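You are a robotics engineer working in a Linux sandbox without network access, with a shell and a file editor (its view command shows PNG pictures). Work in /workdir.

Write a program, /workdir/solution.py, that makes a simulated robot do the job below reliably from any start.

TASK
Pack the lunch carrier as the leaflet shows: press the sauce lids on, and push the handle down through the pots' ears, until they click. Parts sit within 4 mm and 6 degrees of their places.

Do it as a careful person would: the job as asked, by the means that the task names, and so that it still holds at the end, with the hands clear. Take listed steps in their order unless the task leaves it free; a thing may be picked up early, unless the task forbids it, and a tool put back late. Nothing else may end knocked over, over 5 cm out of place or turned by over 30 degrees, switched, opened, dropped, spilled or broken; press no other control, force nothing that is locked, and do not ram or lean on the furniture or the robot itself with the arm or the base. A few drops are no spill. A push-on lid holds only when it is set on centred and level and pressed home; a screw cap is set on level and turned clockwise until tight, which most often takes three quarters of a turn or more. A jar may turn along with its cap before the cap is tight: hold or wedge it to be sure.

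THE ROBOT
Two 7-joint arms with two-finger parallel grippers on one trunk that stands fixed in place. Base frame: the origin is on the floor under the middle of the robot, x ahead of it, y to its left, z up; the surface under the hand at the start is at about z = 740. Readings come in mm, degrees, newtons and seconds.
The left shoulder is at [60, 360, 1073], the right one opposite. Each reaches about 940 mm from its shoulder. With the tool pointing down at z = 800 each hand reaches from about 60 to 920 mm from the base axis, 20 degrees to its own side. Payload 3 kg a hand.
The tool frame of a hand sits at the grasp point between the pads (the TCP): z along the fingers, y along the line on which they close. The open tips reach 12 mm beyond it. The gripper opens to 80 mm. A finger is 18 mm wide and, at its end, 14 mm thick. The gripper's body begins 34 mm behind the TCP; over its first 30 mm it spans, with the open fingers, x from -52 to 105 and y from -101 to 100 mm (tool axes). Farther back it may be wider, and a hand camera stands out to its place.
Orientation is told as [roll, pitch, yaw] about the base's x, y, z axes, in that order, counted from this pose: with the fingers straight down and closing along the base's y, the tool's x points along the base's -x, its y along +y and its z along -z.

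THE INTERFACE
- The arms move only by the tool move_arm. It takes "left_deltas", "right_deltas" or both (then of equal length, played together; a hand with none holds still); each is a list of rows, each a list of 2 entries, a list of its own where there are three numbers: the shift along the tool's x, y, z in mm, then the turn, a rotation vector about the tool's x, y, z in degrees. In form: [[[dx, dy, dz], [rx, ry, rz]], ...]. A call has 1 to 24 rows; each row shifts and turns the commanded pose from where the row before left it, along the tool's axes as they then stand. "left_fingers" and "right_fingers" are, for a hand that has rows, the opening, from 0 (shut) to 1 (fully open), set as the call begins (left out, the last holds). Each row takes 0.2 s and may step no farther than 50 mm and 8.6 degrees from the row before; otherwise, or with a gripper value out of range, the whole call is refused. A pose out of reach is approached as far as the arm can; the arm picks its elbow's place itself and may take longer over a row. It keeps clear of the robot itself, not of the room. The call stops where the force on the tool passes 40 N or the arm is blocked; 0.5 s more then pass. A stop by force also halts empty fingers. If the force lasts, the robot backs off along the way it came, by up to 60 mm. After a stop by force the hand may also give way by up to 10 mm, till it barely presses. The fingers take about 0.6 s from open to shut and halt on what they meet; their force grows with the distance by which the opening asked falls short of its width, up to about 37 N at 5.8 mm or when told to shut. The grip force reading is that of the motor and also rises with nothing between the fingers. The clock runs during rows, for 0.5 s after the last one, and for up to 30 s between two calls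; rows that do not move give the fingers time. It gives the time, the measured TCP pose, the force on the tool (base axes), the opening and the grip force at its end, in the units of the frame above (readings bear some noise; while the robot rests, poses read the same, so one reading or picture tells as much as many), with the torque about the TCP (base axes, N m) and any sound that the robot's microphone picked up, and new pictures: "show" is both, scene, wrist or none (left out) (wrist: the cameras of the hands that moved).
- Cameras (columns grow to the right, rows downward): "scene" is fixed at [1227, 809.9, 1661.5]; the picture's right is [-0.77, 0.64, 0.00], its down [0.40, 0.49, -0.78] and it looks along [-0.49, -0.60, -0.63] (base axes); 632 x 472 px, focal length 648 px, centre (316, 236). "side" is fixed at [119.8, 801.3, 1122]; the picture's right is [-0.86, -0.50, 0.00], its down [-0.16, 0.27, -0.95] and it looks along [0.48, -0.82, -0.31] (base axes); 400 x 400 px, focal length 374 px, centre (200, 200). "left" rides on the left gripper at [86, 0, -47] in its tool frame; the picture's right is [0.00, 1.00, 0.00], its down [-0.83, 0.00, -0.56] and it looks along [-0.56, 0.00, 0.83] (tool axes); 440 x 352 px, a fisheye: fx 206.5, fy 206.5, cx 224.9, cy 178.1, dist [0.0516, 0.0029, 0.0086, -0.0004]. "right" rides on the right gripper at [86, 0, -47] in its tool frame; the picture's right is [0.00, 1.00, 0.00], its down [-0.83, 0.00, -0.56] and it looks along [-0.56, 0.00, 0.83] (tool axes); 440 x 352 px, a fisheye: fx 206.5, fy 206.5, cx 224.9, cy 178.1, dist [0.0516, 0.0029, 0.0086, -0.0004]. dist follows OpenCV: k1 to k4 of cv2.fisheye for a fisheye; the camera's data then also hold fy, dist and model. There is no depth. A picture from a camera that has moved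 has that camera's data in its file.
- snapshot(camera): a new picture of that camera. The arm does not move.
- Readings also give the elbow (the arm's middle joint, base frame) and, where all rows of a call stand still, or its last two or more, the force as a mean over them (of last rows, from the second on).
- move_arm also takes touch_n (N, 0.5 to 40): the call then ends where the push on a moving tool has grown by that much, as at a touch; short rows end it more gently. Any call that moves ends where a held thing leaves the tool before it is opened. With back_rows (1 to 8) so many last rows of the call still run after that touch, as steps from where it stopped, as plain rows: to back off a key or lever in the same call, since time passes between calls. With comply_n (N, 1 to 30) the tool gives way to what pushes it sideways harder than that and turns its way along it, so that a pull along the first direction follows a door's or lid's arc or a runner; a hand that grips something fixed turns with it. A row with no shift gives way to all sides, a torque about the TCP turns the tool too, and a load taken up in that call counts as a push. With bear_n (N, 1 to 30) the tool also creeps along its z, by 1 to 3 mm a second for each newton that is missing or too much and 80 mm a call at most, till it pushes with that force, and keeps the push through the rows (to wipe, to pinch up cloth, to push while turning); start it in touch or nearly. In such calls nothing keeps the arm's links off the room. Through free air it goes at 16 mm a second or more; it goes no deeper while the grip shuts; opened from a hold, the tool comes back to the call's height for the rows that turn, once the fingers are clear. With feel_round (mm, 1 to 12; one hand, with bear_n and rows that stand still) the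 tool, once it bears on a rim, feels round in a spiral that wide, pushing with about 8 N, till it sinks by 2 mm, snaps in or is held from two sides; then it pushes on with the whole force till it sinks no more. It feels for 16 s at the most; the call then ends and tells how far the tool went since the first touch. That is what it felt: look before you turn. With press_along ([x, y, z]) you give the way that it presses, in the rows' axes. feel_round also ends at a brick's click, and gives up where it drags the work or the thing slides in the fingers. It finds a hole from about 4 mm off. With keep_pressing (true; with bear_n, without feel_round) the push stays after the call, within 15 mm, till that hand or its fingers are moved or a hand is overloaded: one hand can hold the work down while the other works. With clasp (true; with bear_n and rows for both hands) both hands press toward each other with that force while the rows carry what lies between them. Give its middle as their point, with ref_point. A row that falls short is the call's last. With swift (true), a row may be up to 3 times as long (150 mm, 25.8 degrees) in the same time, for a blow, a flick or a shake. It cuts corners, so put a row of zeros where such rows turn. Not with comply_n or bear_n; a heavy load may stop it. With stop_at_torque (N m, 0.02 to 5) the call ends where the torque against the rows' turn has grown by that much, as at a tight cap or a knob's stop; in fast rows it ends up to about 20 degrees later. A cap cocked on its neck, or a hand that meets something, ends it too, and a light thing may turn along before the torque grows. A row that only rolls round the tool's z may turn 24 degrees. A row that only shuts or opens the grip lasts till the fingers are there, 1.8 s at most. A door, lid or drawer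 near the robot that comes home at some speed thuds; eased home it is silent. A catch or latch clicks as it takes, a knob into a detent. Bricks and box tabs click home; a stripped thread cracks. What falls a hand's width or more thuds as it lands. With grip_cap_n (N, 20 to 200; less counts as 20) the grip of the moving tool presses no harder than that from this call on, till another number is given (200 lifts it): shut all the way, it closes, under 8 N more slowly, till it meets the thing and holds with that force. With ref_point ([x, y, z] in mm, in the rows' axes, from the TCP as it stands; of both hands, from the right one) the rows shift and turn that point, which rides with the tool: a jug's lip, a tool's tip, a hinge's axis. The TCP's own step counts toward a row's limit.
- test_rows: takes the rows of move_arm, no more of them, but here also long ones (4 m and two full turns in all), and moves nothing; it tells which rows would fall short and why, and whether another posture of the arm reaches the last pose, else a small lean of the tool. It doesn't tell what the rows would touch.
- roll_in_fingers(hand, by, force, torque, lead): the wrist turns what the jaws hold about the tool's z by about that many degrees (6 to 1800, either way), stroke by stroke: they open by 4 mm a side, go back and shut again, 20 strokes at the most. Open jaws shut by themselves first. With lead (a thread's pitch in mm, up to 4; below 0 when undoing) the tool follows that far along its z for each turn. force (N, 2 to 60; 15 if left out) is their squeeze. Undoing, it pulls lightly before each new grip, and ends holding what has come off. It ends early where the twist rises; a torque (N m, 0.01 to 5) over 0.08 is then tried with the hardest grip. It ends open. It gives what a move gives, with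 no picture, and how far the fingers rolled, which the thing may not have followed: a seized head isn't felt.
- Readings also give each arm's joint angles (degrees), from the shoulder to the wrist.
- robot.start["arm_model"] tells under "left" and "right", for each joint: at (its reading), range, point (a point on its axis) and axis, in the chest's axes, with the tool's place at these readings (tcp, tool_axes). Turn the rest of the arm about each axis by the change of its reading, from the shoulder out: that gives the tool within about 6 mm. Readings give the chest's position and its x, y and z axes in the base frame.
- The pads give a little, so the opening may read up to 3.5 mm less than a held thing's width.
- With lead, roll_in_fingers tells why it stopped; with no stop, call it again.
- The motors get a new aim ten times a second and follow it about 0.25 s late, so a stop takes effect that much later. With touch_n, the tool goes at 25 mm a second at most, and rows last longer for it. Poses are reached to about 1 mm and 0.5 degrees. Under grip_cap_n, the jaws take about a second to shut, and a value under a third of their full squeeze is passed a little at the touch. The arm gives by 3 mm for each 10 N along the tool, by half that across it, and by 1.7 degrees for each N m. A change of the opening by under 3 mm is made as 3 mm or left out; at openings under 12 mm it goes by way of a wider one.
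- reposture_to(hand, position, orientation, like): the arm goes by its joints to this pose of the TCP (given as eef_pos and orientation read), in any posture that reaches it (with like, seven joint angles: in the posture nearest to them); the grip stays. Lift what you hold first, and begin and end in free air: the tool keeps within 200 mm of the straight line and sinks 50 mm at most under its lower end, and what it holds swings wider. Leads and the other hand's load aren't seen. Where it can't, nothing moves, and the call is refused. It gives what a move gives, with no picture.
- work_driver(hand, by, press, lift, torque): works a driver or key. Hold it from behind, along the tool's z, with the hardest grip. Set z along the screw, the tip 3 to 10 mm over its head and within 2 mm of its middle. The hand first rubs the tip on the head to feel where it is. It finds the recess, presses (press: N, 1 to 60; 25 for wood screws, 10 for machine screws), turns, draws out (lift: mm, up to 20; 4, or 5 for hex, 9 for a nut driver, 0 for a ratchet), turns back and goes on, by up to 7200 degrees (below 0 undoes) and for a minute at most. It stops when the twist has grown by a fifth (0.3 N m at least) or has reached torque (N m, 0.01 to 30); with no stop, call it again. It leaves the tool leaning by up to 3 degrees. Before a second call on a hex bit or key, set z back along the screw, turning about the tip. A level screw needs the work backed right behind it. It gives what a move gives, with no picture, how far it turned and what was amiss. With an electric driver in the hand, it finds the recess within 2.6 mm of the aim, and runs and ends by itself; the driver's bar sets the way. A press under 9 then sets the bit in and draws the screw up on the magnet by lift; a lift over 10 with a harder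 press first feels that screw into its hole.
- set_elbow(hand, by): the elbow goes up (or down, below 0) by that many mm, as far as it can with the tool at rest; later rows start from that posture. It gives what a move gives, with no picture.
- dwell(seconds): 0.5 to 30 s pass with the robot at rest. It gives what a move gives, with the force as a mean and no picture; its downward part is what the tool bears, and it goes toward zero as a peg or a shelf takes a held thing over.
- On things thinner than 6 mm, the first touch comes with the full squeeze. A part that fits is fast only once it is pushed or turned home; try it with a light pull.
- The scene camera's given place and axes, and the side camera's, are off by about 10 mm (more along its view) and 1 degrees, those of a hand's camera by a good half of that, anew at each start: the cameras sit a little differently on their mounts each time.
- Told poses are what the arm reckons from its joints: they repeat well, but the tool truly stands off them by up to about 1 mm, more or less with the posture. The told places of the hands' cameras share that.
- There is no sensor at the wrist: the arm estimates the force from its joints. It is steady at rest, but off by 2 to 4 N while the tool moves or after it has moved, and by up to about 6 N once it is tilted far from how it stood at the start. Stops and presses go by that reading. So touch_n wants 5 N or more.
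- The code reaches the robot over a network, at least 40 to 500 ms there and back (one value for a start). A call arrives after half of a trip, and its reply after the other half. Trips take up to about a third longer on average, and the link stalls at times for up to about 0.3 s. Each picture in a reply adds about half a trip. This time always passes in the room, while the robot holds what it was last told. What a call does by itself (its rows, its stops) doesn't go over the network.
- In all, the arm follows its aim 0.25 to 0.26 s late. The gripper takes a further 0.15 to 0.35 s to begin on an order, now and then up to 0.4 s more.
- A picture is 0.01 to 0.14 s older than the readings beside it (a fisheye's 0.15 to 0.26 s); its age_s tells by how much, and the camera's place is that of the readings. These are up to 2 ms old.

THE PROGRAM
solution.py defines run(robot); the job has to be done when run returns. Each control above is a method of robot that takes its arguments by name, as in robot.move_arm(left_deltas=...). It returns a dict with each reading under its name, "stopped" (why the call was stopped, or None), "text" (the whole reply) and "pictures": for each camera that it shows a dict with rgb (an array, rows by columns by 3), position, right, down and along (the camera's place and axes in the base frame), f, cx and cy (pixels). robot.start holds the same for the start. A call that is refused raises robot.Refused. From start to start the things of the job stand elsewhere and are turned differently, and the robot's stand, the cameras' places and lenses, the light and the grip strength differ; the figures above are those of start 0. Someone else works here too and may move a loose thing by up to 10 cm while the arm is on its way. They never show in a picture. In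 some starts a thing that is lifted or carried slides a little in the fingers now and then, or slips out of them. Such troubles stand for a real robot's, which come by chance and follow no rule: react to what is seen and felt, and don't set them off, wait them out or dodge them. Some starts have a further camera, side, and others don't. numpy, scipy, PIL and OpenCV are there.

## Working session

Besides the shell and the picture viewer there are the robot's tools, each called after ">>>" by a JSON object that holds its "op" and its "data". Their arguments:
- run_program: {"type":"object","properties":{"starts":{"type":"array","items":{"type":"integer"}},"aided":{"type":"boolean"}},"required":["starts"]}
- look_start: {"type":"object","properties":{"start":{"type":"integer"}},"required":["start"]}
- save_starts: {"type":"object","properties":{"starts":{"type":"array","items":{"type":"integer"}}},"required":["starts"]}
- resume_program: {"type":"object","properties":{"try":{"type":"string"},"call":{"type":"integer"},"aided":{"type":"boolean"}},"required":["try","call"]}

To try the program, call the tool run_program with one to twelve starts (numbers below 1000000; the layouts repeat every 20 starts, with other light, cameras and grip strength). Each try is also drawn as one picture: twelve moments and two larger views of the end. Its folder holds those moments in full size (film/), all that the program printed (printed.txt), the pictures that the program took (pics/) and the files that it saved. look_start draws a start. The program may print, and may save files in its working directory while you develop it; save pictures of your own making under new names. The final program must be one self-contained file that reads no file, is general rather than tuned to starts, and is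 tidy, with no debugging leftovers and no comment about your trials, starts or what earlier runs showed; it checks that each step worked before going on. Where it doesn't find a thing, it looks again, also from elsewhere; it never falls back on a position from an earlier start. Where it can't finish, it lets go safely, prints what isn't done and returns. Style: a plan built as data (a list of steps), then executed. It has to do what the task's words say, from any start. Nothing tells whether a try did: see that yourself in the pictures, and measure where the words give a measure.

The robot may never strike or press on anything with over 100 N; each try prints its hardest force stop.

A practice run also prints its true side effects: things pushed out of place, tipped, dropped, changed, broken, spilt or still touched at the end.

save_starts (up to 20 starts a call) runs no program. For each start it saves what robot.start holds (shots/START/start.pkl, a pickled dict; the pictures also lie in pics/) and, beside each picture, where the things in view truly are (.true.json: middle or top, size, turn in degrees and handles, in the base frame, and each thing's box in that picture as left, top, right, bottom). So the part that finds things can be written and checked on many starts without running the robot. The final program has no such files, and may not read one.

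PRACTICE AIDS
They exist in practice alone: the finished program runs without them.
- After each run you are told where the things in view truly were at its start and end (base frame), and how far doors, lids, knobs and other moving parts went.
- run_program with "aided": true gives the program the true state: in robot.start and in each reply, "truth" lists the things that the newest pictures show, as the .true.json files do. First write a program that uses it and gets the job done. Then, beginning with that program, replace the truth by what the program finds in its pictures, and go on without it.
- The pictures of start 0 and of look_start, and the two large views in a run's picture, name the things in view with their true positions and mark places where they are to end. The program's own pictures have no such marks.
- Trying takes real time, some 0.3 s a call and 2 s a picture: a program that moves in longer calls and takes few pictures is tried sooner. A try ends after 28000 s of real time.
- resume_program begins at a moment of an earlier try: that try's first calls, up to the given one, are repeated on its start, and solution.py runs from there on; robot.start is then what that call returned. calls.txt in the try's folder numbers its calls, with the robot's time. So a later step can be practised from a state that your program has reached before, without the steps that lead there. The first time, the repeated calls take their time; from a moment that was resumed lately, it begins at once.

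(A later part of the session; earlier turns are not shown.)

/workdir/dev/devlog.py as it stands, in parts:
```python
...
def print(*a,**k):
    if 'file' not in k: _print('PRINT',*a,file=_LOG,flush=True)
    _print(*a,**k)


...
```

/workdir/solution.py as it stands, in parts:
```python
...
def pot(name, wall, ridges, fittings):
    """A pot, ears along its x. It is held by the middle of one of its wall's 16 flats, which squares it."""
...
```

>>> {"op": "run_program", "data": {"starts": [1306,1322,1324,1326,1327,1330,1332,1335,1337,1339,1340,1348]}}

```text
start 1306: the program ran to its end; ended at 746 s after 384 calls; force stops 0; side effects: none; picture: runs/042_start1306/film.png
truly, at the start (base frame, mm): blue carrier pot middle [640.0, -150.0, 773.0], turned -90.0 degrees; yellow carrier pot middle [683.0, 25.0, 773.0], turned -90.0 degrees; green carrier pot middle [522.0, 25.0, 773.0], turned -90.0 degrees; red carrier lid middle [745.0, 205.0, 763.0], turned -107.0 degrees; boiled potato middle [718.0, -276.0, 764.0], turned -90.0 degrees; corn cob slice middle [560.0, -275.0, 761.0], turned -90.0 degrees; boiled potato middle [628.0, -363.0, 764.0], turned 32.0 degrees; corn cob slice middle [705.0, -368.0, 761.0], turned -173.0 degrees; boiled potato middle [647.0, -275.0, 764.0], turned 10.0 degrees; corn cob slice middle [546.0, -369.0, 761.0], turned -136.0 degrees; boiled potato middle [459.0, -426.0, 764.0], turned -172.0 degrees; corn cob slice middle [509.0, -298.0, 761.0], turned 88.0 degrees; chilli sauce cup middle [560.0, 235.0, 762.0], turned -90.0 degrees; chilli sauce cup middle [618.0, 159.0, 762.0], turned 61.0 degrees; sauce cup lid middle [485.0, 235.0, 752.0], turned -90.0 degrees; sauce cup lid middle [485.0,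 160.0, 752.0], turned -90.0 degrees
truly, at the end (base frame, mm): blue carrier pot middle [638.0, -150.0, 773.0], turned -89.0 degrees; yellow carrier pot middle [639.0, -150.0, 818.0], turned -88.0 degrees; green carrier pot middle [640.0, -151.0, 863.0], turned -89.0 degrees; red carrier lid middle [640.0, -149.0, 898.0], turned -137.0 degrees; boiled potato middle [612.0, -177.0, 769.0], turned 178.0 degrees; corn cob slice middle [611.0, -124.0, 811.0], turned 17.0 degrees; boiled potato middle [612.0, -121.0, 769.0], turned 112.0 degrees; corn cob slice middle [666.0, -175.0, 811.0], turned -142.0 degrees; boiled potato middle [665.0, -121.0, 769.0], turned -4.0 degrees; corn cob slice middle [665.0, -123.0, 811.0], turned -178.0 degrees; boiled potato middle [665.0, -176.0, 769.0], turned -36.0 degrees; corn cob slice middle [614.0, -178.0, 811.0], turned 62.0 degrees; chilli sauce cup middle [640.0, -183.0, 857.0], turned -178.0 degrees; chilli sauce cup middle [640.0, -121.0, 857.0], turned 106.0 degrees; sauce cup lid middle [640.0, -183.0, 870.0], turned -81.0 degrees; sauce cup lid middle [640.0, -121.0, 870.0], turned -74.0 degrees
a corn slice into each quarter of the yellow pot: the corn slice can't be made out from near
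The lunch carrier is packed.

start 1322: the program ran to its end; ended at 837 s after 378 calls; force stops 0; side effects: none; picture: runs/042_start1322/film.png
truly, at the start (base frame, mm): blue carrier pot middle [678.0, -46.0, 773.0], turned 178.0 degrees; yellow carrier pot middle [682.0, 124.0, 773.0], turned -90.0 degrees; green carrier pot middle [521.0, 124.0, 773.0], turned -90.0 degrees; red carrier lid middle [752.0, 321.0, 763.0], turned 107.0 degrees; boiled potato middle [536.0, -274.0, 764.0], turned 166.0 degrees; corn cob slice middle [647.0, -204.0, 761.0], turned 160.0 degrees; boiled potato middle [717.0, -244.0, 764.0], turned -40.0 degrees; corn cob slice middle [633.0, -279.0, 761.0], turned 178.0 degrees; boiled potato middle [528.0, -55.0, 764.0], turned -2.0 degrees; corn cob slice middle [481.0, -219.0, 761.0], turned 91.0 degrees; boiled potato middle [818.0, -301.0, 756.0], turned -87.0 degrees; corn cob slice middle [763.0, -373.0, 759.0], turned 21.0 degrees; chilli sauce cup middle [560.0, 334.0, 762.0], turned -90.0 degrees; chilli sauce cup middle [549.0, 268.0, 762.0], turned 86.0 degrees; sauce cup lid middle [456.0, 371.0, 751.0], turned 2.0 degrees; sauce cup lid middle [464.0, 243.0, 752.0], turned -178.0 degrees
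truly, at the end (base frame, mm): blue carrier pot middle [678.0, -46.0, 773.0], turned 178.0 degrees; yellow carrier pot middle [679.0, -46.0, 818.0], turned 177.0 degrees; green carrier pot middle [680.0, -45.0, 863.0], turned 178.0 degrees; red carrier lid middle [680.0, -45.0, 898.0], turned 74.0 degrees; boiled potato middle [707.0, -18.0, 769.0], turned 119.0 degrees; corn cob slice middle [706.0, -20.0, 811.0], turned 158.0 degrees; boiled potato middle [653.0, -17.0, 769.0], turned 78.0 degrees; corn cob slice middle [653.0, -18.0, 811.0], turned -140.0 degrees; boiled potato middle [705.0, -74.0, 769.0], turned 11.0 degrees; corn cob slice middle [705.0, -74.0, 811.0], turned -167.0 degrees; boiled potato middle [651.0, -71.0, 769.0], turned 46.0 degrees; corn cob slice middle [651.0, -71.0, 811.0], turned -105.0 degrees; chilli sauce cup middle [710.0, -47.0, 857.0], turned 178.0 degrees; chilli sauce cup middle [650.0, -44.0, 857.0], turned 129.0 degrees; sauce cup lid middle [710.0, -47.0, 872.0], turned 22.0 degrees; sauce cup lid middle [650.0, -44.0, 870.0], turned -106.0 degrees
The lunch carrier is packed.

start 1324: the program ran to its end; ended at 866 s after 378 calls; force stops 0; side effects: none; picture: runs/042_start1324/film.png
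truly, at the start (base frame, mm): blue carrier pot middle [640.0, -150.0, 773.0], turned -90.0 degrees; yellow carrier pot middle [683.0, 25.0, 773.0], turned -90.0 degrees; green carrier pot middle [486.0, -11.0, 773.0], turned 92.0 degrees; red carrier lid middle [699.0, 295.0, 762.0], turned 2.0 degrees; boiled potato middle [718.0, -276.0, 764.0], turned -90.0 degrees; corn cob slice middle [559.0, -323.0, 761.0], turned 151.0 degrees; boiled potato middle [779.0, -449.0, 756.0], turned 172.0 degrees; corn cob slice middle [472.0, -399.0, 761.0], turned -17.0 degrees; boiled potato middle [647.0, -275.0, 764.0], turned 10.0 degrees; corn cob slice middle [475.0, -253.0, 761.0], turned 77.0 degrees; boiled potato middle [706.0, -362.0, 764.0], turned -116.0 degrees; corn cob slice middle [640.0, -358.0, 761.0], turned -59.0 degrees; chilli sauce cup middle [560.0, 235.0, 762.0], turned -90.0 degrees; chilli sauce cup middle [560.0, 160.0, 762.0], turned -90.0 degrees; sauce cup lid middle [480.0, 275.0, 752.0], turned -134.0 degrees; sauce cup lid middle [485.0, 160.0, 752.0], turned -90.0 degrees
truly, at the end (base frame, mm): blue carrier pot middle [641.0, -150.0, 773.0], turned -90.0 degrees; yellow carrier pot middle [641.0, -150.0, 818.0], turned -90.0 degrees; green carrier pot middle [643.0, -150.0, 863.0], turned 90.0 degrees; red carrier lid middle [642.0, -151.0, 898.0], turned -74.0 degrees; boiled potato middle [614.0, -176.0, 769.0], turned -165.0 degrees; corn cob slice middle [613.0, -124.0, 811.0], turned -164.0 degrees; boiled potato middle [668.0, -178.0, 769.0], turned 130.0 degrees; corn cob slice middle [667.0, -178.0, 811.0], turned 117.0 degrees; boiled potato middle [668.0, -122.0, 769.0], turned -5.0 degrees; corn cob slice middle [668.0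, -124.0, 811.0], turned -13.0 degrees; boiled potato middle [614.0, -123.0, 769.0], turned -16.0 degrees; corn cob slice middle [615.0, -176.0, 811.0], turned -104.0 degrees; chilli sauce cup middle [642.0, -181.0, 857.0], turned 179.0 degrees; chilli sauce cup middle [643.0, -121.0, 857.0], turned -45.0 degrees; sauce cup lid middle [642.0, -181.0, 870.0], turned -132.0 degrees; sauce cup lid middle [643.0, -121.0, 870.0], turned -76.0 degrees
a potato into each quarter of the blue pot: the fingers met something on their way to the potato
The lunch carrier is packed.

start 1326: the program ran to its end; ended at 672 s after 351 calls; force stops 0; side effects: none; picture: runs/042_start1326/film.png
truly, at the start (base frame, mm): blue carrier pot middle [640.0, -150.0, 773.0], turned -90.0 degrees; yellow carrier pot middle [683.0, 25.0, 773.0], turned -90.0 degrees; green carrier pot middle [522.0, 25.0, 773.0], turned -90.0 degrees; red carrier lid middle [745.0, 205.0, 763.0], turned -107.0 degrees; boiled potato middle [718.0, -276.0, 764.0], turned -90.0 degrees; corn cob slice middle [560.0, -275.0, 761.0], turned -90.0 degrees; boiled potato middle [627.0, -363.0, 764.0], turned 32.0 degrees; corn cob slice middle [705.0, -368.0, 761.0], turned -173.0 degrees; boiled potato middle [647.0, -275.0, 764.0], turned 10.0 degrees; corn cob slice middle [546.0, -369.0, 761.0], turned -136.0 degrees; boiled potato middle [459.0, -426.0, 764.0], turned -172.0 degrees; corn cob slice middle [509.0, -298.0, 761.0], turned 87.0 degrees; chilli sauce cup middle [560.0, 235.0, 762.0], turned -90.0 degrees; chilli sauce cup middle [618.0, 159.0, 762.0], turned 61.0 degrees; sauce cup lid middle [485.0, 235.0, 752.0], turned -90.0 degrees; sauce cup lid middle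 [485.0, 160.0, 752.0], turned -90.0 degrees
truly, at the end (base frame, mm): blue carrier pot middle [640.0, -150.0, 773.0], turned -90.0 degrees; yellow carrier pot middle [640.0, -150.0, 818.0], turned -90.0 degrees; green carrier pot middle [640.0, -151.0, 863.0], turned -90.0 degrees; red carrier lid middle [640.0, -150.0, 898.0], turned -137.0 degrees; boiled potato middle [612.0, -123.0, 769.0], turned -45.0 degrees; corn cob slice middle [613.0, -124.0, 811.0], turned 16.0 degrees; boiled potato middle [615.0, -177.0, 769.0], turned 32.0 degrees; corn cob slice middle [668.0, -177.0, 811.0], turned -142.0 degrees; boiled potato middle [668.0, -122.0, 769.0], turned -5.0 degrees; corn cob slice middle [614.0, -178.0, 811.0], turned -165.0 degrees; boiled potato middle [669.0, -179.0, 769.0], turned -37.0 degrees; corn cob slice middle [668.0, -122.0, 811.0], turned 28.0 degrees; chilli sauce cup middle [639.0, -181.0, 857.0], turned -177.0 degrees; chilli sauce cup middle [639.0, -122.0, 857.0], turned 106.0 degrees; sauce cup lid middle [639.0, -181.0, 872.0], turned -106.0 degrees; sauce cup lid middle [639.0, -122.0, 870.0], turned -105.0 degrees
The lunch carrier is packed.

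start 1327: the program ran to its end; ended at 659 s after 335 calls; force stops 0; side effects: none; picture: runs/042_start1327/film.png
truly, at the start (base frame, mm): blue carrier pot middle [640.0, -50.0, 773.0], turned -90.0 degrees; yellow carrier pot middle [683.0, 125.0, 773.0], turned -90.0 degrees; green carrier pot middle [474.0, 105.0, 773.0], turned -100.0 degrees; red carrier lid middle [694.0, 331.0, 763.0], turned -160.0 degrees; boiled potato middle [746.0, -219.0, 764.0], turned 153.0 degrees; corn cob slice middle [560.0, -175.0, 761.0], turned -90.0 degrees; boiled potato middle [776.0, -390.0, 757.0], turned -25.0 degrees; corn cob slice middle [560.0, -243.0, 761.0], turned -90.0 degrees; boiled potato middle [647.0, -175.0, 764.0], turned 10.0 degrees; corn cob slice middle [462.0, -144.0, 761.0], turned -42.0 degrees; boiled potato middle [646.0, -243.0, 764.0], turned 60.0 degrees; corn cob slice middle [460.0, -306.0, 761.0], turned -98.0 degrees; chilli sauce cup middle [476.0, 399.0, 754.0], turned 2.0 degrees; chilli sauce cup middle [568.0, 293.0, 762.0], turned -19.0 degrees; sauce cup lid middle [485.0, 335.0, 752.0], turned -90.0 degrees; sauce cup lid middle [485.0, 260.0, 752.0], turned -90.0 degrees
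truly, at the end (base frame, mm): blue carrier pot middle [641.0, -50.0, 773.0], turned -90.0 degrees; yellow carrier pot middle [640.0, -51.0, 818.0], turned -90.0 degrees; green carrier pot middle [642.0, -51.0, 863.0], turned -91.0 degrees; red carrier lid middle [643.0, -51.0, 898.0], turned 168.0 degrees; boiled potato middle [615.0, -77.0, 769.0], turned 63.0 degrees; corn cob slice middle [613.0, -24.0, 811.0], turned -15.0 degrees; boiled potato middle [613.0, -24.0, 769.0], turned 112.0 degrees; corn cob slice middle [614.0, -79.0, 811.0], turned -135.0 degrees; boiled potato middle [669.0, -23.0, 769.0], turned -34.0 degrees; corn cob slice middle [668.0, -25.0, 811.0], turned -132.0 degrees; boiled potato middle [666.0, -76.0, 769.0], turned 90.0 degrees; corn cob slice middle [667.0, -78.0, 811.0], turned 23.0 degrees; chilli sauce cup middle [642.0, -81.0, 857.0], turned 17.0 degrees; chilli sauce cup middle [642.0, -22.0, 857.0], turned -34.0 degrees; sauce cup lid middle [642.0, -81.0, 870.0], turned -136.0 degrees; sauce cup lid middle [642.0, -22.0, 870.0], turned -104.0 degrees
The lunch carrier is packed.

start 1330: the program ran to its end; ended at 760 s after 371 calls; force stops 0; side effects: none; picture: runs/042_start1330/film.png
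truly, at the start (base frame, mm): blue carrier pot middle [640.0, -200.0, 773.0], turned -90.0 degrees; yellow carrier pot middle [683.0, -25.0, 773.0], turned -90.0 degrees; green carrier pot middle [522.0, -25.0, 773.0], turned -90.0 degrees; red carrier lid middle [679.0, 193.0, 763.0], turned 164.0 degrees; boiled potato middle [747.0, -292.0, 764.0], turned 57.0 degrees; corn cob slice middle [602.0, -405.0, 761.0], turned 102.0 degrees; boiled potato middle [669.0, -358.0, 764.0], turned -1.0 degrees; corn cob slice middle [755.0, -525.0, 761.0], turned -168.0 degrees; boiled potato middle [583.0, -323.0, 764.0], turned -37.0 degrees; corn cob slice middle [469.0, -458.0, 761.0], turned -6.0 degrees; boiled potato middle [485.0, -298.0, 764.0], turned 9.0 degrees; corn cob slice middle [488.0, -366.0, 761.0], turned -21.0 degrees; chilli sauce cup middle [560.0, 185.0, 762.0], turned -90.0 degrees; chilli sauce cup middle [560.0, 110.0, 762.0], turned -90.0 degrees; sauce cup lid middle [478.0, 234.0, 751.0], turned 72.0 degrees; sauce cup lid middle [468.0, 148.0, 752.0], turned -66.0 degrees
truly, at the end (base frame, mm): blue carrier pot middle [640.0, -200.0, 773.0], turned -90.0 degrees; yellow carrier pot middle [641.0, -201.0, 818.0], turned -90.0 degrees; green carrier pot middle [639.0, -200.0, 863.0], turned -90.0 degrees; red carrier lid middle [640.0, -199.0, 898.0], turned 104.0 degrees; boiled potato middle [667.0, -227.0, 769.0], turned 57.0 degrees; corn cob slice middle [614.0, -174.0, 811.0], turned 177.0 degrees; boiled potato middle [614.0, -227.0, 769.0], turned -45.0 degrees; corn cob slice middle [668.0, -227.0, 811.0], turned -138.0 degrees; boiled potato middle [612.0, -173.0, 769.0], turned 39.0 degrees; corn cob slice middle [615.0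, -228.0, 811.0], turned 39.0 degrees; boiled potato middle [669.0, -173.0, 769.0], turned -66.0 degrees; corn cob slice middle [669.0, -173.0, 811.0], turned -95.0 degrees; chilli sauce cup middle [640.0, -230.0, 857.0], turned -179.0 degrees; chilli sauce cup middle [639.0, -170.0, 857.0], turned -60.0 degrees; sauce cup lid middle [640.0, -230.0, 870.0], turned 88.0 degrees; sauce cup lid middle [639.0, -170.0, 870.0], turned -81.0 degrees
The lunch carrier is packed.

start 1332: the program ran to its end; ended at 780 s after 372 calls; force stops 0; side effects: none; picture: runs/042_start1332/film.png
truly, at the start (base frame, mm): blue carrier pot middle [640.0, -50.0, 773.0], turned -90.0 degrees; yellow carrier pot middle [683.0, 125.0, 773.0], turned -90.0 degrees; green carrier pot middle [522.0, 125.0, 773.0], turned -90.0 degrees; red carrier lid middle [751.0, 317.0, 763.0], turned 174.0 degrees; boiled potato middle [731.0, -172.0, 764.0], turned 95.0 degrees; corn cob slice middle [560.0, -175.0, 761.0], turned -90.0 degrees; boiled potato middle [756.0, -333.0, 764.0], turned -119.0 degrees; corn cob slice middle [560.0, -243.0, 761.0], turned -90.0 degrees; boiled potato middle [647.0, -175.0, 764.0], turned 10.0 degrees; corn cob slice middle [463.0, -201.0, 761.0], turned 37.0 degrees; boiled potato middle [688.0, -243.0, 764.0], turned -84.0 degrees; corn cob slice middle [465.0, -318.0, 761.0], turned 142.0 degrees; chilli sauce cup middle [569.0, 392.0, 759.0], turned -63.0 degrees; chilli sauce cup middle [604.0, 262.0, 762.0], turned 58.0 degrees; sauce cup lid middle [490.0, 350.0, 752.0], turned 152.0 degrees; sauce cup lid middle [436.0, 260.0, 751.0], turned -104.0 degrees
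truly, at the end (base frame, mm): blue carrier pot middle [640.0, -50.0, 773.0], turned -90.0 degrees; yellow carrier pot middle [640.0, -50.0, 818.0], turned -90.0 degrees; green carrier pot middle [641.0, -51.0, 863.0], turned -90.0 degrees; red carrier lid middle [641.0, -51.0, 898.0], turned 144.0 degrees; boiled potato middle [614.0, -77.0, 769.0], turned 5.0 degrees; corn cob slice middle [614.0, -23.0, 811.0], turned -15.0 degrees; boiled potato middle [665.0, -78.0, 769.0], turned -104.0 degrees; corn cob slice middle [669.0, -23.0, 811.0], turned -121.0 degrees; boiled potato middle [668.0, -22.0, 769.0], turned -35.0 degrees; corn cob slice middle [614.0, -77.0, 811.0], turned 52.0 degrees; boiled potato middle [614.0, -24.0, 769.0], turned -8.0 degrees; corn cob slice middle [668.0, -78.0, 811.0], turned -97.0 degrees; chilli sauce cup middle [642.0, -20.0, 857.0], turned -65.0 degrees; chilli sauce cup middle [641.0, -80.0, 857.0], turned -3.0 degrees; sauce cup lid middle [641.0, -80.0, 870.0], turned 121.0 degrees; sauce cup lid middle [642.0, -20.0, 870.0], turned 162.0 degrees
The lunch carrier is packed.

start 1335: the program ran to its end; ended at 815 s after 390 calls; force stops 0; side effects: none; picture: runs/042_start1335/film.png
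truly, at the start (base frame, mm): blue carrier pot middle [640.0, -50.0, 773.0], turned -90.0 degrees; yellow carrier pot middle [683.0, 125.0, 773.0], turned -90.0 degrees; green carrier pot middle [522.0, 125.0, 773.0], turned -90.0 degrees; red carrier lid middle [748.0, 370.0, 763.0], turned -25.0 degrees; boiled potato middle [718.0, -176.0, 764.0], turned -90.0 degrees; corn cob slice middle [554.0, -279.0, 761.0], turned -92.0 degrees; boiled potato middle [718.0, -243.0, 764.0], turned -40.0 degrees; corn cob slice middle [771.0, -336.0, 757.0], turned -61.0 degrees; boiled potato middle [620.0, -170.0, 764.0], turned -59.0 degrees; corn cob slice middle [488.0, -175.0, 761.0], turned -90.0 degrees; boiled potato middle [646.0, -242.0, 764.0], turned 60.0 degrees; corn cob slice middle [488.0, -243.0, 761.0], turned -90.0 degrees; chilli sauce cup middle [566.0, 393.0, 758.0], turned -6.0 degrees; chilli sauce cup middle [555.0, 301.0, 762.0], turned -161.0 degrees; sauce cup lid middle [495.0, 396.0, 749.0], turned -169.0 degrees; sauce cup lid middle [440.0, 262.0, 752.0], turned -125.0 degrees
truly, at the end (base frame, mm): blue carrier pot middle [641.0, -50.0, 773.0], turned -90.0 degrees; yellow carrier pot middle [640.0, -50.0, 818.0], turned -90.0 degrees; green carrier pot middle [642.0, -51.0, 863.0], turned -90.0 degrees; red carrier lid middle [643.0, -50.0, 898.0], turned -54.0 degrees; corn cob slice middle [669.0, -23.0, 811.0], turned -136.0 degrees; boiled potato middle [667.0, -78.0, 769.0], turned -24.0 degrees; corn cob slice middle [668.0, -79.0, 811.0], turned -106.0 degrees; boiled potato middle [669.0, -24.0, 769.0], turned -74.0 degrees; corn cob slice middle [612.0, -23.0, 811.0], turned -74.0 degrees; boiled potato middle [612.0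, -22.0, 769.0], turned 150.0 degrees; corn cob slice middle [614.0, -77.0, 811.0], turned -75.0 degrees; chilli sauce cup middle [641.0, -82.0, 857.0], turned -111.0 degrees; chilli sauce cup middle [642.0, -20.0, 857.0], turned -176.0 degrees; sauce cup lid middle [641.0, -82.0, 870.0], turned -168.0 degrees; sauce cup lid middle [642.0, -20.0, 870.0], turned 100.0 degrees; carrier handle middle [641.0, -50.0, 862.0], turned -90.0 degrees
the handle pushed through the ears: the right hand did not arrive: stopped in row 13 (right hand): the held thing left the tool; the commanded pose is now the measured one
The lunch carrier is packed.

start 1337: the program ran to its end; ended at 929 s after 385 calls; force stops 0; side effects: none; picture: runs/042_start1337/film.png
truly, at the start (base frame, mm): blue carrier pot middle [587.0, -205.0, 773.0], turned -172.0 degrees; yellow carrier pot middle [684.0, -20.0, 773.0], turned -90.0 degrees; green carrier pot middle [490.0, -24.0, 773.0], turned -92.0 degrees; red carrier lid middle [739.0, 199.0, 763.0], turned 61.0 degrees; boiled potato middle [745.0, -312.0, 764.0], turned -22.0 degrees; corn cob slice middle [516.0, -395.0, 761.0], turned -146.0 degrees; boiled potato middle [741.0, -376.0, 764.0], turned -113.0 degrees; corn cob slice middle [477.0, -499.0, 761.0], turned 176.0 degrees; boiled potato middle [649.0, -321.0, 764.0], turned 10.0 degrees; corn cob slice middle [571.0, -327.0, 761.0], turned 130.0 degrees; boiled potato middle [623.0, -411.0, 764.0], turned -160.0 degrees; corn cob slice middle [777.0, -489.0, 757.0], turned -168.0 degrees; chilli sauce cup middle [551.0, 231.0, 762.0], turned -61.0 degrees; chilli sauce cup middle [560.0, 114.0, 762.0], turned -90.0 degrees; sauce cup lid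 middle [461.0, 215.0, 752.0], turned 60.0 degrees; sauce cup lid middle [485.0, 113.0, 752.0], turned -90.0 degrees
truly, at the end (base frame, mm): blue carrier pot middle [588.0, -205.0, 773.0], turned -172.0 degrees; yellow carrier pot middle [587.0, -205.0, 818.0], turned -173.0 degrees; green carrier pot middle [587.0, -206.0, 863.0], turned -172.0 degrees; red carrier lid middle [588.0, -205.0, 898.0], turned 24.0 degrees; boiled potato middle [565.0, -236.0, 769.0], turned -67.0 degrees; corn cob slice middle [617.0, -228.0, 811.0], turned -33.0 degrees; boiled potato middle [557.0, -182.0, 769.0], turned -15.0 degrees; corn cob slice middle [556.0, -181.0, 811.0], turned -131.0 degrees; boiled potato middle [616.0, -229.0, 769.0], turned -178.0 degrees; corn cob slice middle [611.0, -174.0, 811.0], turned 107.0 degrees; boiled potato middle [610.0, -174.0, 769.0], turned 178.0 degrees; corn cob slice middle [563.0, -236.0, 811.0], turned 79.0 degrees; chilli sauce cup middle [557.0, -210.0, 857.0], turned 128.0 degrees; chilli sauce cup middle [616.0, -202.0, 857.0], turned -127.0 degrees; sauce cup lid middle [557.0, -210.0, 870.0], turned -21.0 degrees; sauce cup lid middle [616.0, -202.0, 870.0], turned -171.0 degrees
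a potato into each quarter of the blue pot: the fingers met something on their way to the potato
a potato into each quarter of the blue pot: the right hand did not arrive: stopped in row 6 (right hand): the held thing left the tool; the commanded pose is now the measured one
The lunch carrier is packed.

start 1339: the program ran to its end; ended at 472 s after 229 calls; force stops 0; side effects: none; picture: runs/042_start1339/film.png
truly, at the start (base frame, mm): blue carrier pot middle [640.0, -250.0, 773.0], turned -90.0 degrees; yellow carrier pot middle [683.0, -75.0, 773.0], turned -90.0 degrees; green carrier pot middle [522.0, -75.0, 773.0], turned -90.0 degrees; red carrier lid middle [696.0, 197.0, 762.0], turned 49.0 degrees; boiled potato middle [720.0, -472.0, 764.0], turned 163.0 degrees; corn cob slice middle [560.0, -375.0, 761.0], turned -90.0 degrees; boiled potato middle [851.0, -534.0, 756.0], turned 130.0 degrees; corn cob slice middle [560.0, -443.0, 761.0], turned -90.0 degrees; boiled potato middle [647.0, -375.0, 764.0], turned 10.0 degrees; corn cob slice middle [480.0, -390.0, 761.0], turned 34.0 degrees; boiled potato middle [715.0, -390.0, 764.0], turned -56.0 degrees; corn cob slice middle [620.0, -439.0, 761.0], turned 6.0 degrees; chilli sauce cup middle [557.0, 162.0, 762.0], turned -113.0 degrees; chilli sauce cup middle [682.0, 44.0, 762.0], turned 101.0 degrees; sauce cup lid middle [477.0, 147.0, 752.0], turned -134.0 degrees; sauce cup lid middle [430.0, 50.0, 750.0], turned -152.0 degrees
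truly, at the end (base frame, mm): blue carrier pot middle [640.0, -251.0, 773.0], turned -90.0 degrees; yellow carrier pot middle [653.0, -114.0, 795.0], turned -74.0 degrees; green carrier pot middle [522.0, -75.0, 773.0], turned -90.0 degrees; red carrier lid middle [696.0, 197.0, 762.0], turned 49.0 degrees; boiled potato middle [665.0, -278.0, 769.0], turned -167.0 degrees; corn cob slice middle [560.0, -375.0, 761.0], turned -90.0 degrees; boiled potato middle [612.0, -225.0, 769.0], turned -31.0 degrees; corn cob slice middle [560.0, -443.0, 761.0], turned -90.0 degrees; boiled potato middle [667.0, -224.0, 769.0], turned -34.0 degrees; corn cob slice middle [480.0, -390.0, 761.0], turned 34.0 degrees; boiled potato middle [615.0, -276.0, 769.0], turned 21.0 degrees; corn cob slice middle [620.0, -439.0, 761.0], turned 7.0 degrees; chilli sauce cup middle [557.0, 162.0, 762.0], turned -113.0 degrees; chilli sauce cup middle [682.0, 44.0, 762.0], turned 101.0 degrees; sauce cup lid middle [477.0, 147.0, 752.0], turned -134.0 degrees; sauce cup lid middle [430.0, 50.0, 750.0], turned -152.0 degrees
a potato into each quarter of the blue pot: the right hand did not arrive: stopped in row 6 (right hand): the held thing left the tool; the commanded pose is now the measured one
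a potato into each quarter of the blue pot: the fingers missed the potato
the yellow pot onto the blue one: the right hand did not arrive: stopped in row 7 (right hand): the held thing left the tool; the commanded pose is now the measured one
Not done: the yellow pot onto the blue one; a corn slice into each quarter of the yellow pot; the green pot onto the yellow one; a sauce cup into each ring of the green pot; a lid pressed onto each sauce cup; the red lid onto the green pot; the handle pushed through the ears. Reason: a yellow pot is missing.

start 1340: the program ran to its end; ended at 770 s after 385 calls; force stops 0; side effects: none; picture: runs/042_start1340/film.png
truly, at the start (base frame, mm): blue carrier pot middle [640.0, -50.0, 773.0], turned -90.0 degrees; yellow carrier pot middle [683.0, 125.0, 773.0], turned -90.0 degrees; green carrier pot middle [522.0, 125.0, 773.0], turned -90.0 degrees; red carrier lid middle [727.0, 352.0, 763.0], turned 135.0 degrees; boiled potato middle [747.0, -168.0, 764.0], turned 87.0 degrees; corn cob slice middle [560.0, -175.0, 761.0], turned -90.0 degrees; boiled potato middle [821.0, -339.0, 756.0], turned 177.0 degrees; corn cob slice middle [738.0, -222.0, 761.0], turned 3.0 degrees; boiled potato middle [647.0, -175.0, 764.0], turned 10.0 degrees; corn cob slice middle [488.0, -175.0, 761.0], turned -90.0 degrees; boiled potato middle [468.0, -329.0, 764.0], turned 87.0 degrees; corn cob slice middle [488.0, -243.0, 761.0], turned -90.0 degrees; chilli sauce cup middle [560.0, 335.0, 762.0], turned -90.0 degrees; chilli sauce cup middle [560.0, 260.0, 762.0], turned -90.0 degrees; sauce cup lid middle [492.0, 397.0, 749.0], turned 92.0 degrees; sauce cup lid middle [449.0, 247.0, 752.0], turned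 -78.0 degrees
truly, at the end (base frame, mm): blue carrier pot middle [641.0, -50.0, 773.0], turned -90.0 degrees; yellow carrier pot middle [640.0, -50.0, 818.0], turned -90.0 degrees; green carrier pot middle [640.0, -51.0, 863.0], turned -91.0 degrees; red carrier lid middle [642.0, -51.0, 898.0], turned 106.0 degrees; boiled potato middle [669.0, -22.0, 769.0], turned 41.0 degrees; corn cob slice middle [613.0, -24.0, 811.0], turned 15.0 degrees; boiled potato middle [666.0, -77.0, 769.0], turned -130.0 degrees; corn cob slice middle [666.0, -77.0, 811.0], turned 18.0 degrees; boiled potato middle [613.0, -23.0, 769.0], turned 55.0 degrees; corn cob slice middle [667.0, -23.0, 811.0], turned -165.0 degrees; boiled potato middle [613.0, -78.0, 769.0], turned 116.0 degrees; corn cob slice middle [614.0, -78.0, 811.0], turned -75.0 degrees; chilli sauce cup middle [641.0, -22.0, 857.0], turned -106.0 degrees; chilli sauce cup middle [640.0, -82.0, 857.0], turned -105.0 degrees; sauce cup lid middle [640.0, -82.0, 870.0], turned 136.0 degrees; sauce cup lid middle [641.0, -22.0, 870.0], turned -124.0 degrees
The lunch carrier is packed.

start 1348: the program ran to its end; ended at 807 s after 404 calls; force stops 0; side effects: none; picture: runs/042_start1348/film.png
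truly, at the start (base frame, mm): blue carrier pot middle [642.0, -269.0, 773.0], turned -90.0 degrees; yellow carrier pot middle [684.0, -93.0, 773.0], turned -90.0 degrees; green carrier pot middle [523.0, -95.0, 773.0], turned -90.0 degrees; red carrier lid middle [733.0, 157.0, 763.0], turned -47.0 degrees; boiled potato middle [785.0, -578.0, 756.0], turned 69.0 degrees; corn cob slice middle [563.0, -394.0, 761.0], turned -90.0 degrees; boiled potato middle [698.0, -479.0, 764.0], turned 116.0 degrees; corn cob slice middle [727.0, -392.0, 761.0], turned 64.0 degrees; boiled potato middle [531.0, -239.0, 764.0], turned 81.0 degrees; corn cob slice middle [491.0, -395.0, 761.0], turned -90.0 degrees; boiled potato middle [631.0, -465.0, 764.0], turned 39.0 degrees; corn cob slice middle [473.0, -504.0, 761.0], turned 179.0 degrees; chilli sauce cup middle [559.0, 116.0, 762.0], turned -90.0 degrees; chilli sauce cup middle [560.0, 41.0, 762.0], turned -90.0 degrees; sauce cup lid middle [477.0, 179.0, 749.0], turned 42.0 degrees; sauce cup lid middle [484.0, 86.0, 752.0], turned 132.0 degrees
truly, at the end (base frame, mm): blue carrier pot middle [643.0, -269.0, 773.0], turned -90.0 degrees; yellow carrier pot middle [643.0, -269.0, 818.0], turned -90.0 degrees; green carrier pot middle [644.0, -269.0, 863.0], turned -90.0 degrees; red carrier lid middle [644.0, -268.0, 898.0], turned -107.0 degrees; boiled potato middle [613.0, -241.0, 769.0], turned -170.0 degrees; corn cob slice middle [615.0, -243.0, 811.0], turned 16.0 degrees; boiled potato middle [615.0, -297.0, 769.0], turned -93.0 degrees; corn cob slice middle [670.0, -296.0, 811.0], turned 64.0 degrees; boiled potato middle [670.0, -241.0, 769.0], turned 97.0 degrees; corn cob slice middle [670.0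, -241.0, 811.0], turned -164.0 degrees; boiled potato middle [671.0, -297.0, 769.0], turned -6.0 degrees; corn cob slice middle [617.0, -297.0, 811.0], turned -120.0 degrees; chilli sauce cup middle [646.0, -298.0, 857.0], turned -164.0 degrees; chilli sauce cup middle [643.0, -239.0, 857.0], turned -59.0 degrees; sauce cup lid middle [646.0, -298.0, 872.0], turned 28.0 degrees; sauce cup lid middle [643.0, -239.0, 870.0], turned 148.0 degrees
a potato into each quarter of the blue pot: the fingers missed the potato
The lunch carrier is packed.
```

```bash
cd /workdir; cmp solution.py dev/final_042.py && echo same; cat > /tmp/tol.py <<'E'
import numpy as np
# blue(x,y,yaw), yellow, green, red(x,y), potatoes, corn, cups: end truths as printed (whole mm)
D={1306:((638,-150,-89),(639,-150,-88),(640,-151,-89),(640,-149),[(612,-177),(612,-121),(665,-121),(665,-176)],[(611,-124),(666,-175),(665,-123),(614,-178)],[(640,-183),(640,-121)]),
1322:((678,-46,178),(679,-46,177),(680,-45,178),(680,-45),[(707,-18),(653,-17),(705,-74),(651,-71)],[(706,-20),(653,-18),(705,-74),(651,-71)],[(710,-47),(650,-44)]),
1324:((641,-150,-90),(641,-150,-90),(643,-150,90),(642,-151),[(614,-176),(668,-178),(668,-122),(614,-123)],[(613,-124),(667,-178),(668,-124),(615,-176)],[(642,-181),(643,-121)]),
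1326:((640,-150,-90),(640,-150,-90),(640,-151,-90),(640,-150),[(612,-123),(615,-177),(668,-122),(669,-179)],[(613,-124),(668,-177),(614,-178),(668,-122)],[(639,-181),(639,-122)]),
1327:((641,-50,-90),(640,-51,-90),(642,-51,-91),(643,-51),[(615,-77),(613,-24),(669,-23),(666,-76)],[(613,-24),(614,-79),(668,-25),(667,-78)],[(642,-81),(642,-22)]),
1330:((640,-200,-90),(641,-201,-90),(639,-200,-90),(640,-199),[(667,-227),(614,-227),(612,-173),(669,-173)],[(614,-174),(668,-227),(615,-228),(669,-173)],[(640,-230),(639,-170)]),
1332:((640,-50,-90),(640,-50,-90),(641,-51,-90),(641,-51),[(614,-77),(665,-78),(668,-22),(614,-24)],[(614,-23),(669,-23),(614,-77),(668,-78)],[(642,-20),(641,-80)]),
1335:((641,-50,-90),(640,-50,-90),(642,-51,-90),(643,-50),[(667,-78),(669,-24),(612,-22)],[(669,-23),(668,-79),(612,-23),(614,-77)],[(641,-82),(642,-20)]),
1337:((588,-205,-172),(587,-205,-173),(587,-206,-172),(588,-205),[(565,-236),(557,-182),(616,-229),(610,-174)],[(617,-228),(556,-181),(611,-174),(563,-236)],[(557,-210),(616,-202)]),
1340:((641,-50,-90),(640,-50,-90),(640,-51,-91),(642,-51),[(669,-22),(666,-77),(613,-23),(613,-78)],[(613,-24),(666,-77),(667,-23),(614,-78)],[(641,-22),(640,-82)]),
1348:((643,-269,-90),(643,-269,-90),(644,-269,-90),(644,-268),[(613,-241),(615,-297),(670,-241),(671,-297)],[(615,-243),(670,-296),(670,-241),(617,-297)],[(646,-298),(643,-239)])}
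def off(pot,ps,places):
    a=np.radians(pot[2]); R=np.array([[np.cos(a),-np.sin(a)],[np.sin(a),np.cos(a)]])
    return max(min(np.hypot(*(np.array(p[:2])-pot[:2]-R@q)) for q in places) for p in ps)
Q=[(x,y) for x in (27,-27) for y in (27,-27)]
for s,(b,y,g,r,po,co,cu) in D.items():
    print(s,'tiers %.1f potato %.1f corn %.1f cup %.1f'%(off(b,[y,g,r],[(0,0)]),off(b,po,Q),off(y,co,Q),off(g,cu,[(30,0),(-30,0)])),'yaw',max(abs((p[2]-b[2]+90)%180-90) for p in (y,g)))
E
python3 /tmp/tol.py; ls runs/042_start1339/pics/*.png | tail -32 | xargs -n1 basename | tr '\n' ' '
```

```text
same
1306 tiers 2.2 potato 2.9 corn 1.4 cup 2.1 yaw 1
1322 tiers 2.2 potato 2.2 corn 1.4 cup 1.0 yaw 1
1324 tiers 2.0 potato 1.0 corn 1.4 cup 1.4 yaw 0
1326 tiers 1.0 potato 2.8 corn 1.4 cup 1.4 yaw 0
1327 tiers 2.2 potato 2.2 corn 1.4 cup 1.1 yaw 1
1330 tiers 1.4 potato 2.0 corn 1.4 cup 1.0 yaw 0
1332 tiers 1.4 potato 2.2 corn 2.0 cup 1.4 yaw 0
1335 tiers 2.0 potato 2.2 corn 2.2 cup 1.4 yaw 0
1337 tiers 1.4 potato 2.7 corn 1.0 cup 0.7 yaw 1
1340 tiers 1.4 potato 2.0 corn 1.4 cup 1.1 yaw 1
1348 tiers 1.4 potato 3.2 corn 1.4 cup 2.2 yaw 0
169_right.png 171_right.png 179_right.png 186_right.png 190_right.png 192_right.png 202_right.png 204_right.png 206_right.png 209_left.png 212_left.png 214_left.png 217_right.png 219_right.png 222_right.png 224_right.png 226_right.png 228_right.png 231_left.png 233_left.png 236_left.png 239_right.png 241_right.png 243_right.png 245_right.png 248_right.png 250_right.png 253_left.png 255_left.png 257_left.png 261_right.png 263_right.png 
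```

View /workdir/runs/042_start1339/film.png

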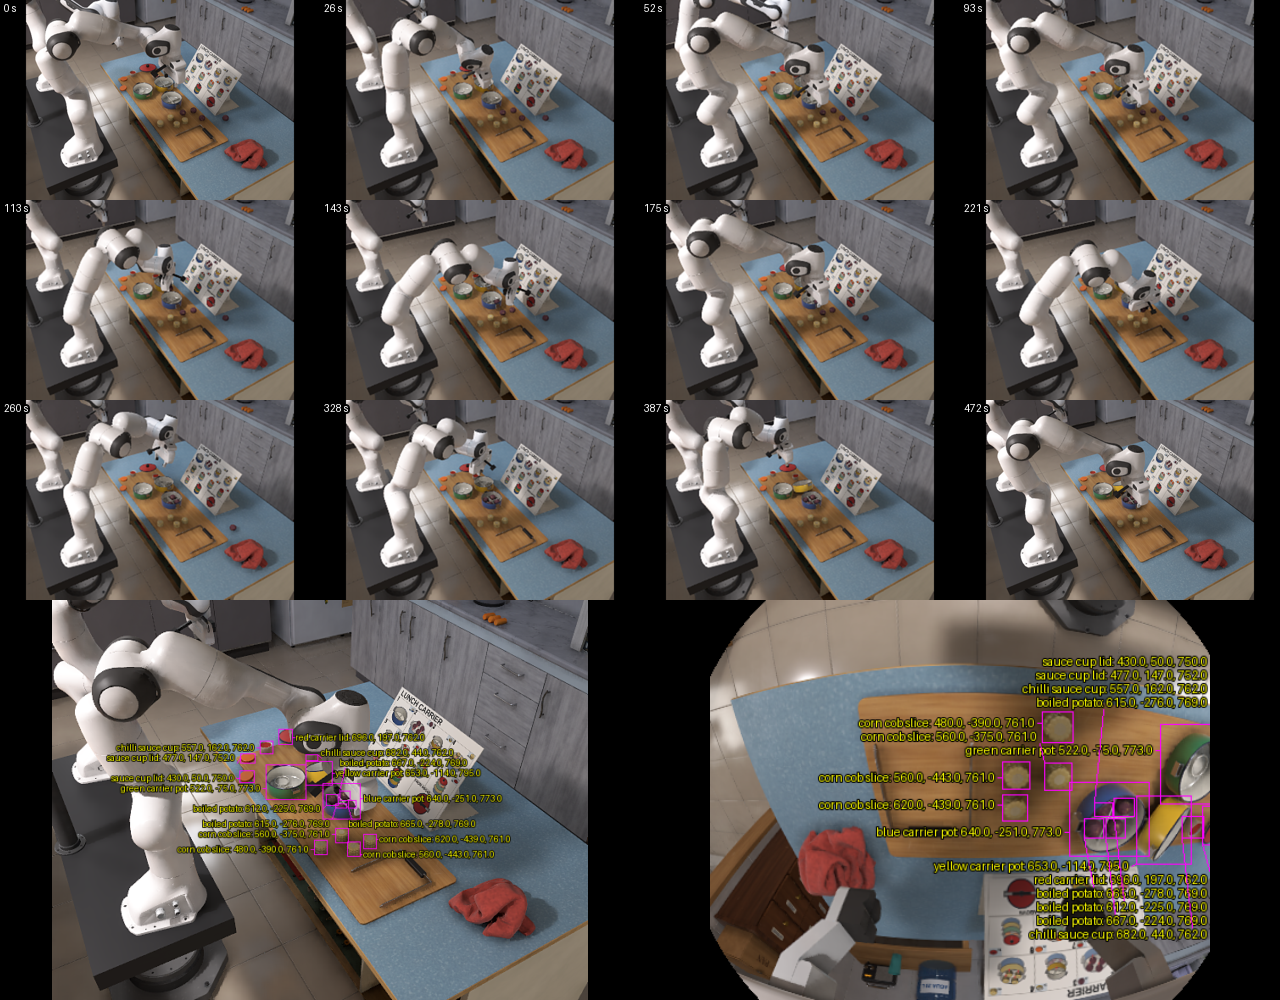

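```bash
cd /workdir && cmp solution.py dev/final_042.py && echo SAME && python -m py_compile solution.py && echo COMPILES && wc -l solution.py && grep -nE "open\(|pickle|np\.load|imread|imwrite|truth|\.save\(" solution.py | head -20; awk 'length>120' solution.py | wc -l; grep -nE "^import|^from" solution.py
```

```text
SAME
COMPILES
1670 solution.py
0
5:from near, carried, set on a freshly measured place and then checked by sight or by its click.
10:import copy
11:import itertools
12:from dataclasses import dataclass, field, replace
14:import cv2
15:import numpy as np
16:from scipy.ndimage import gaussian_filter1d
17:from scipy.optimize import linear_sum_assignment
18:from scipy.spatial.transform import Rotation
```

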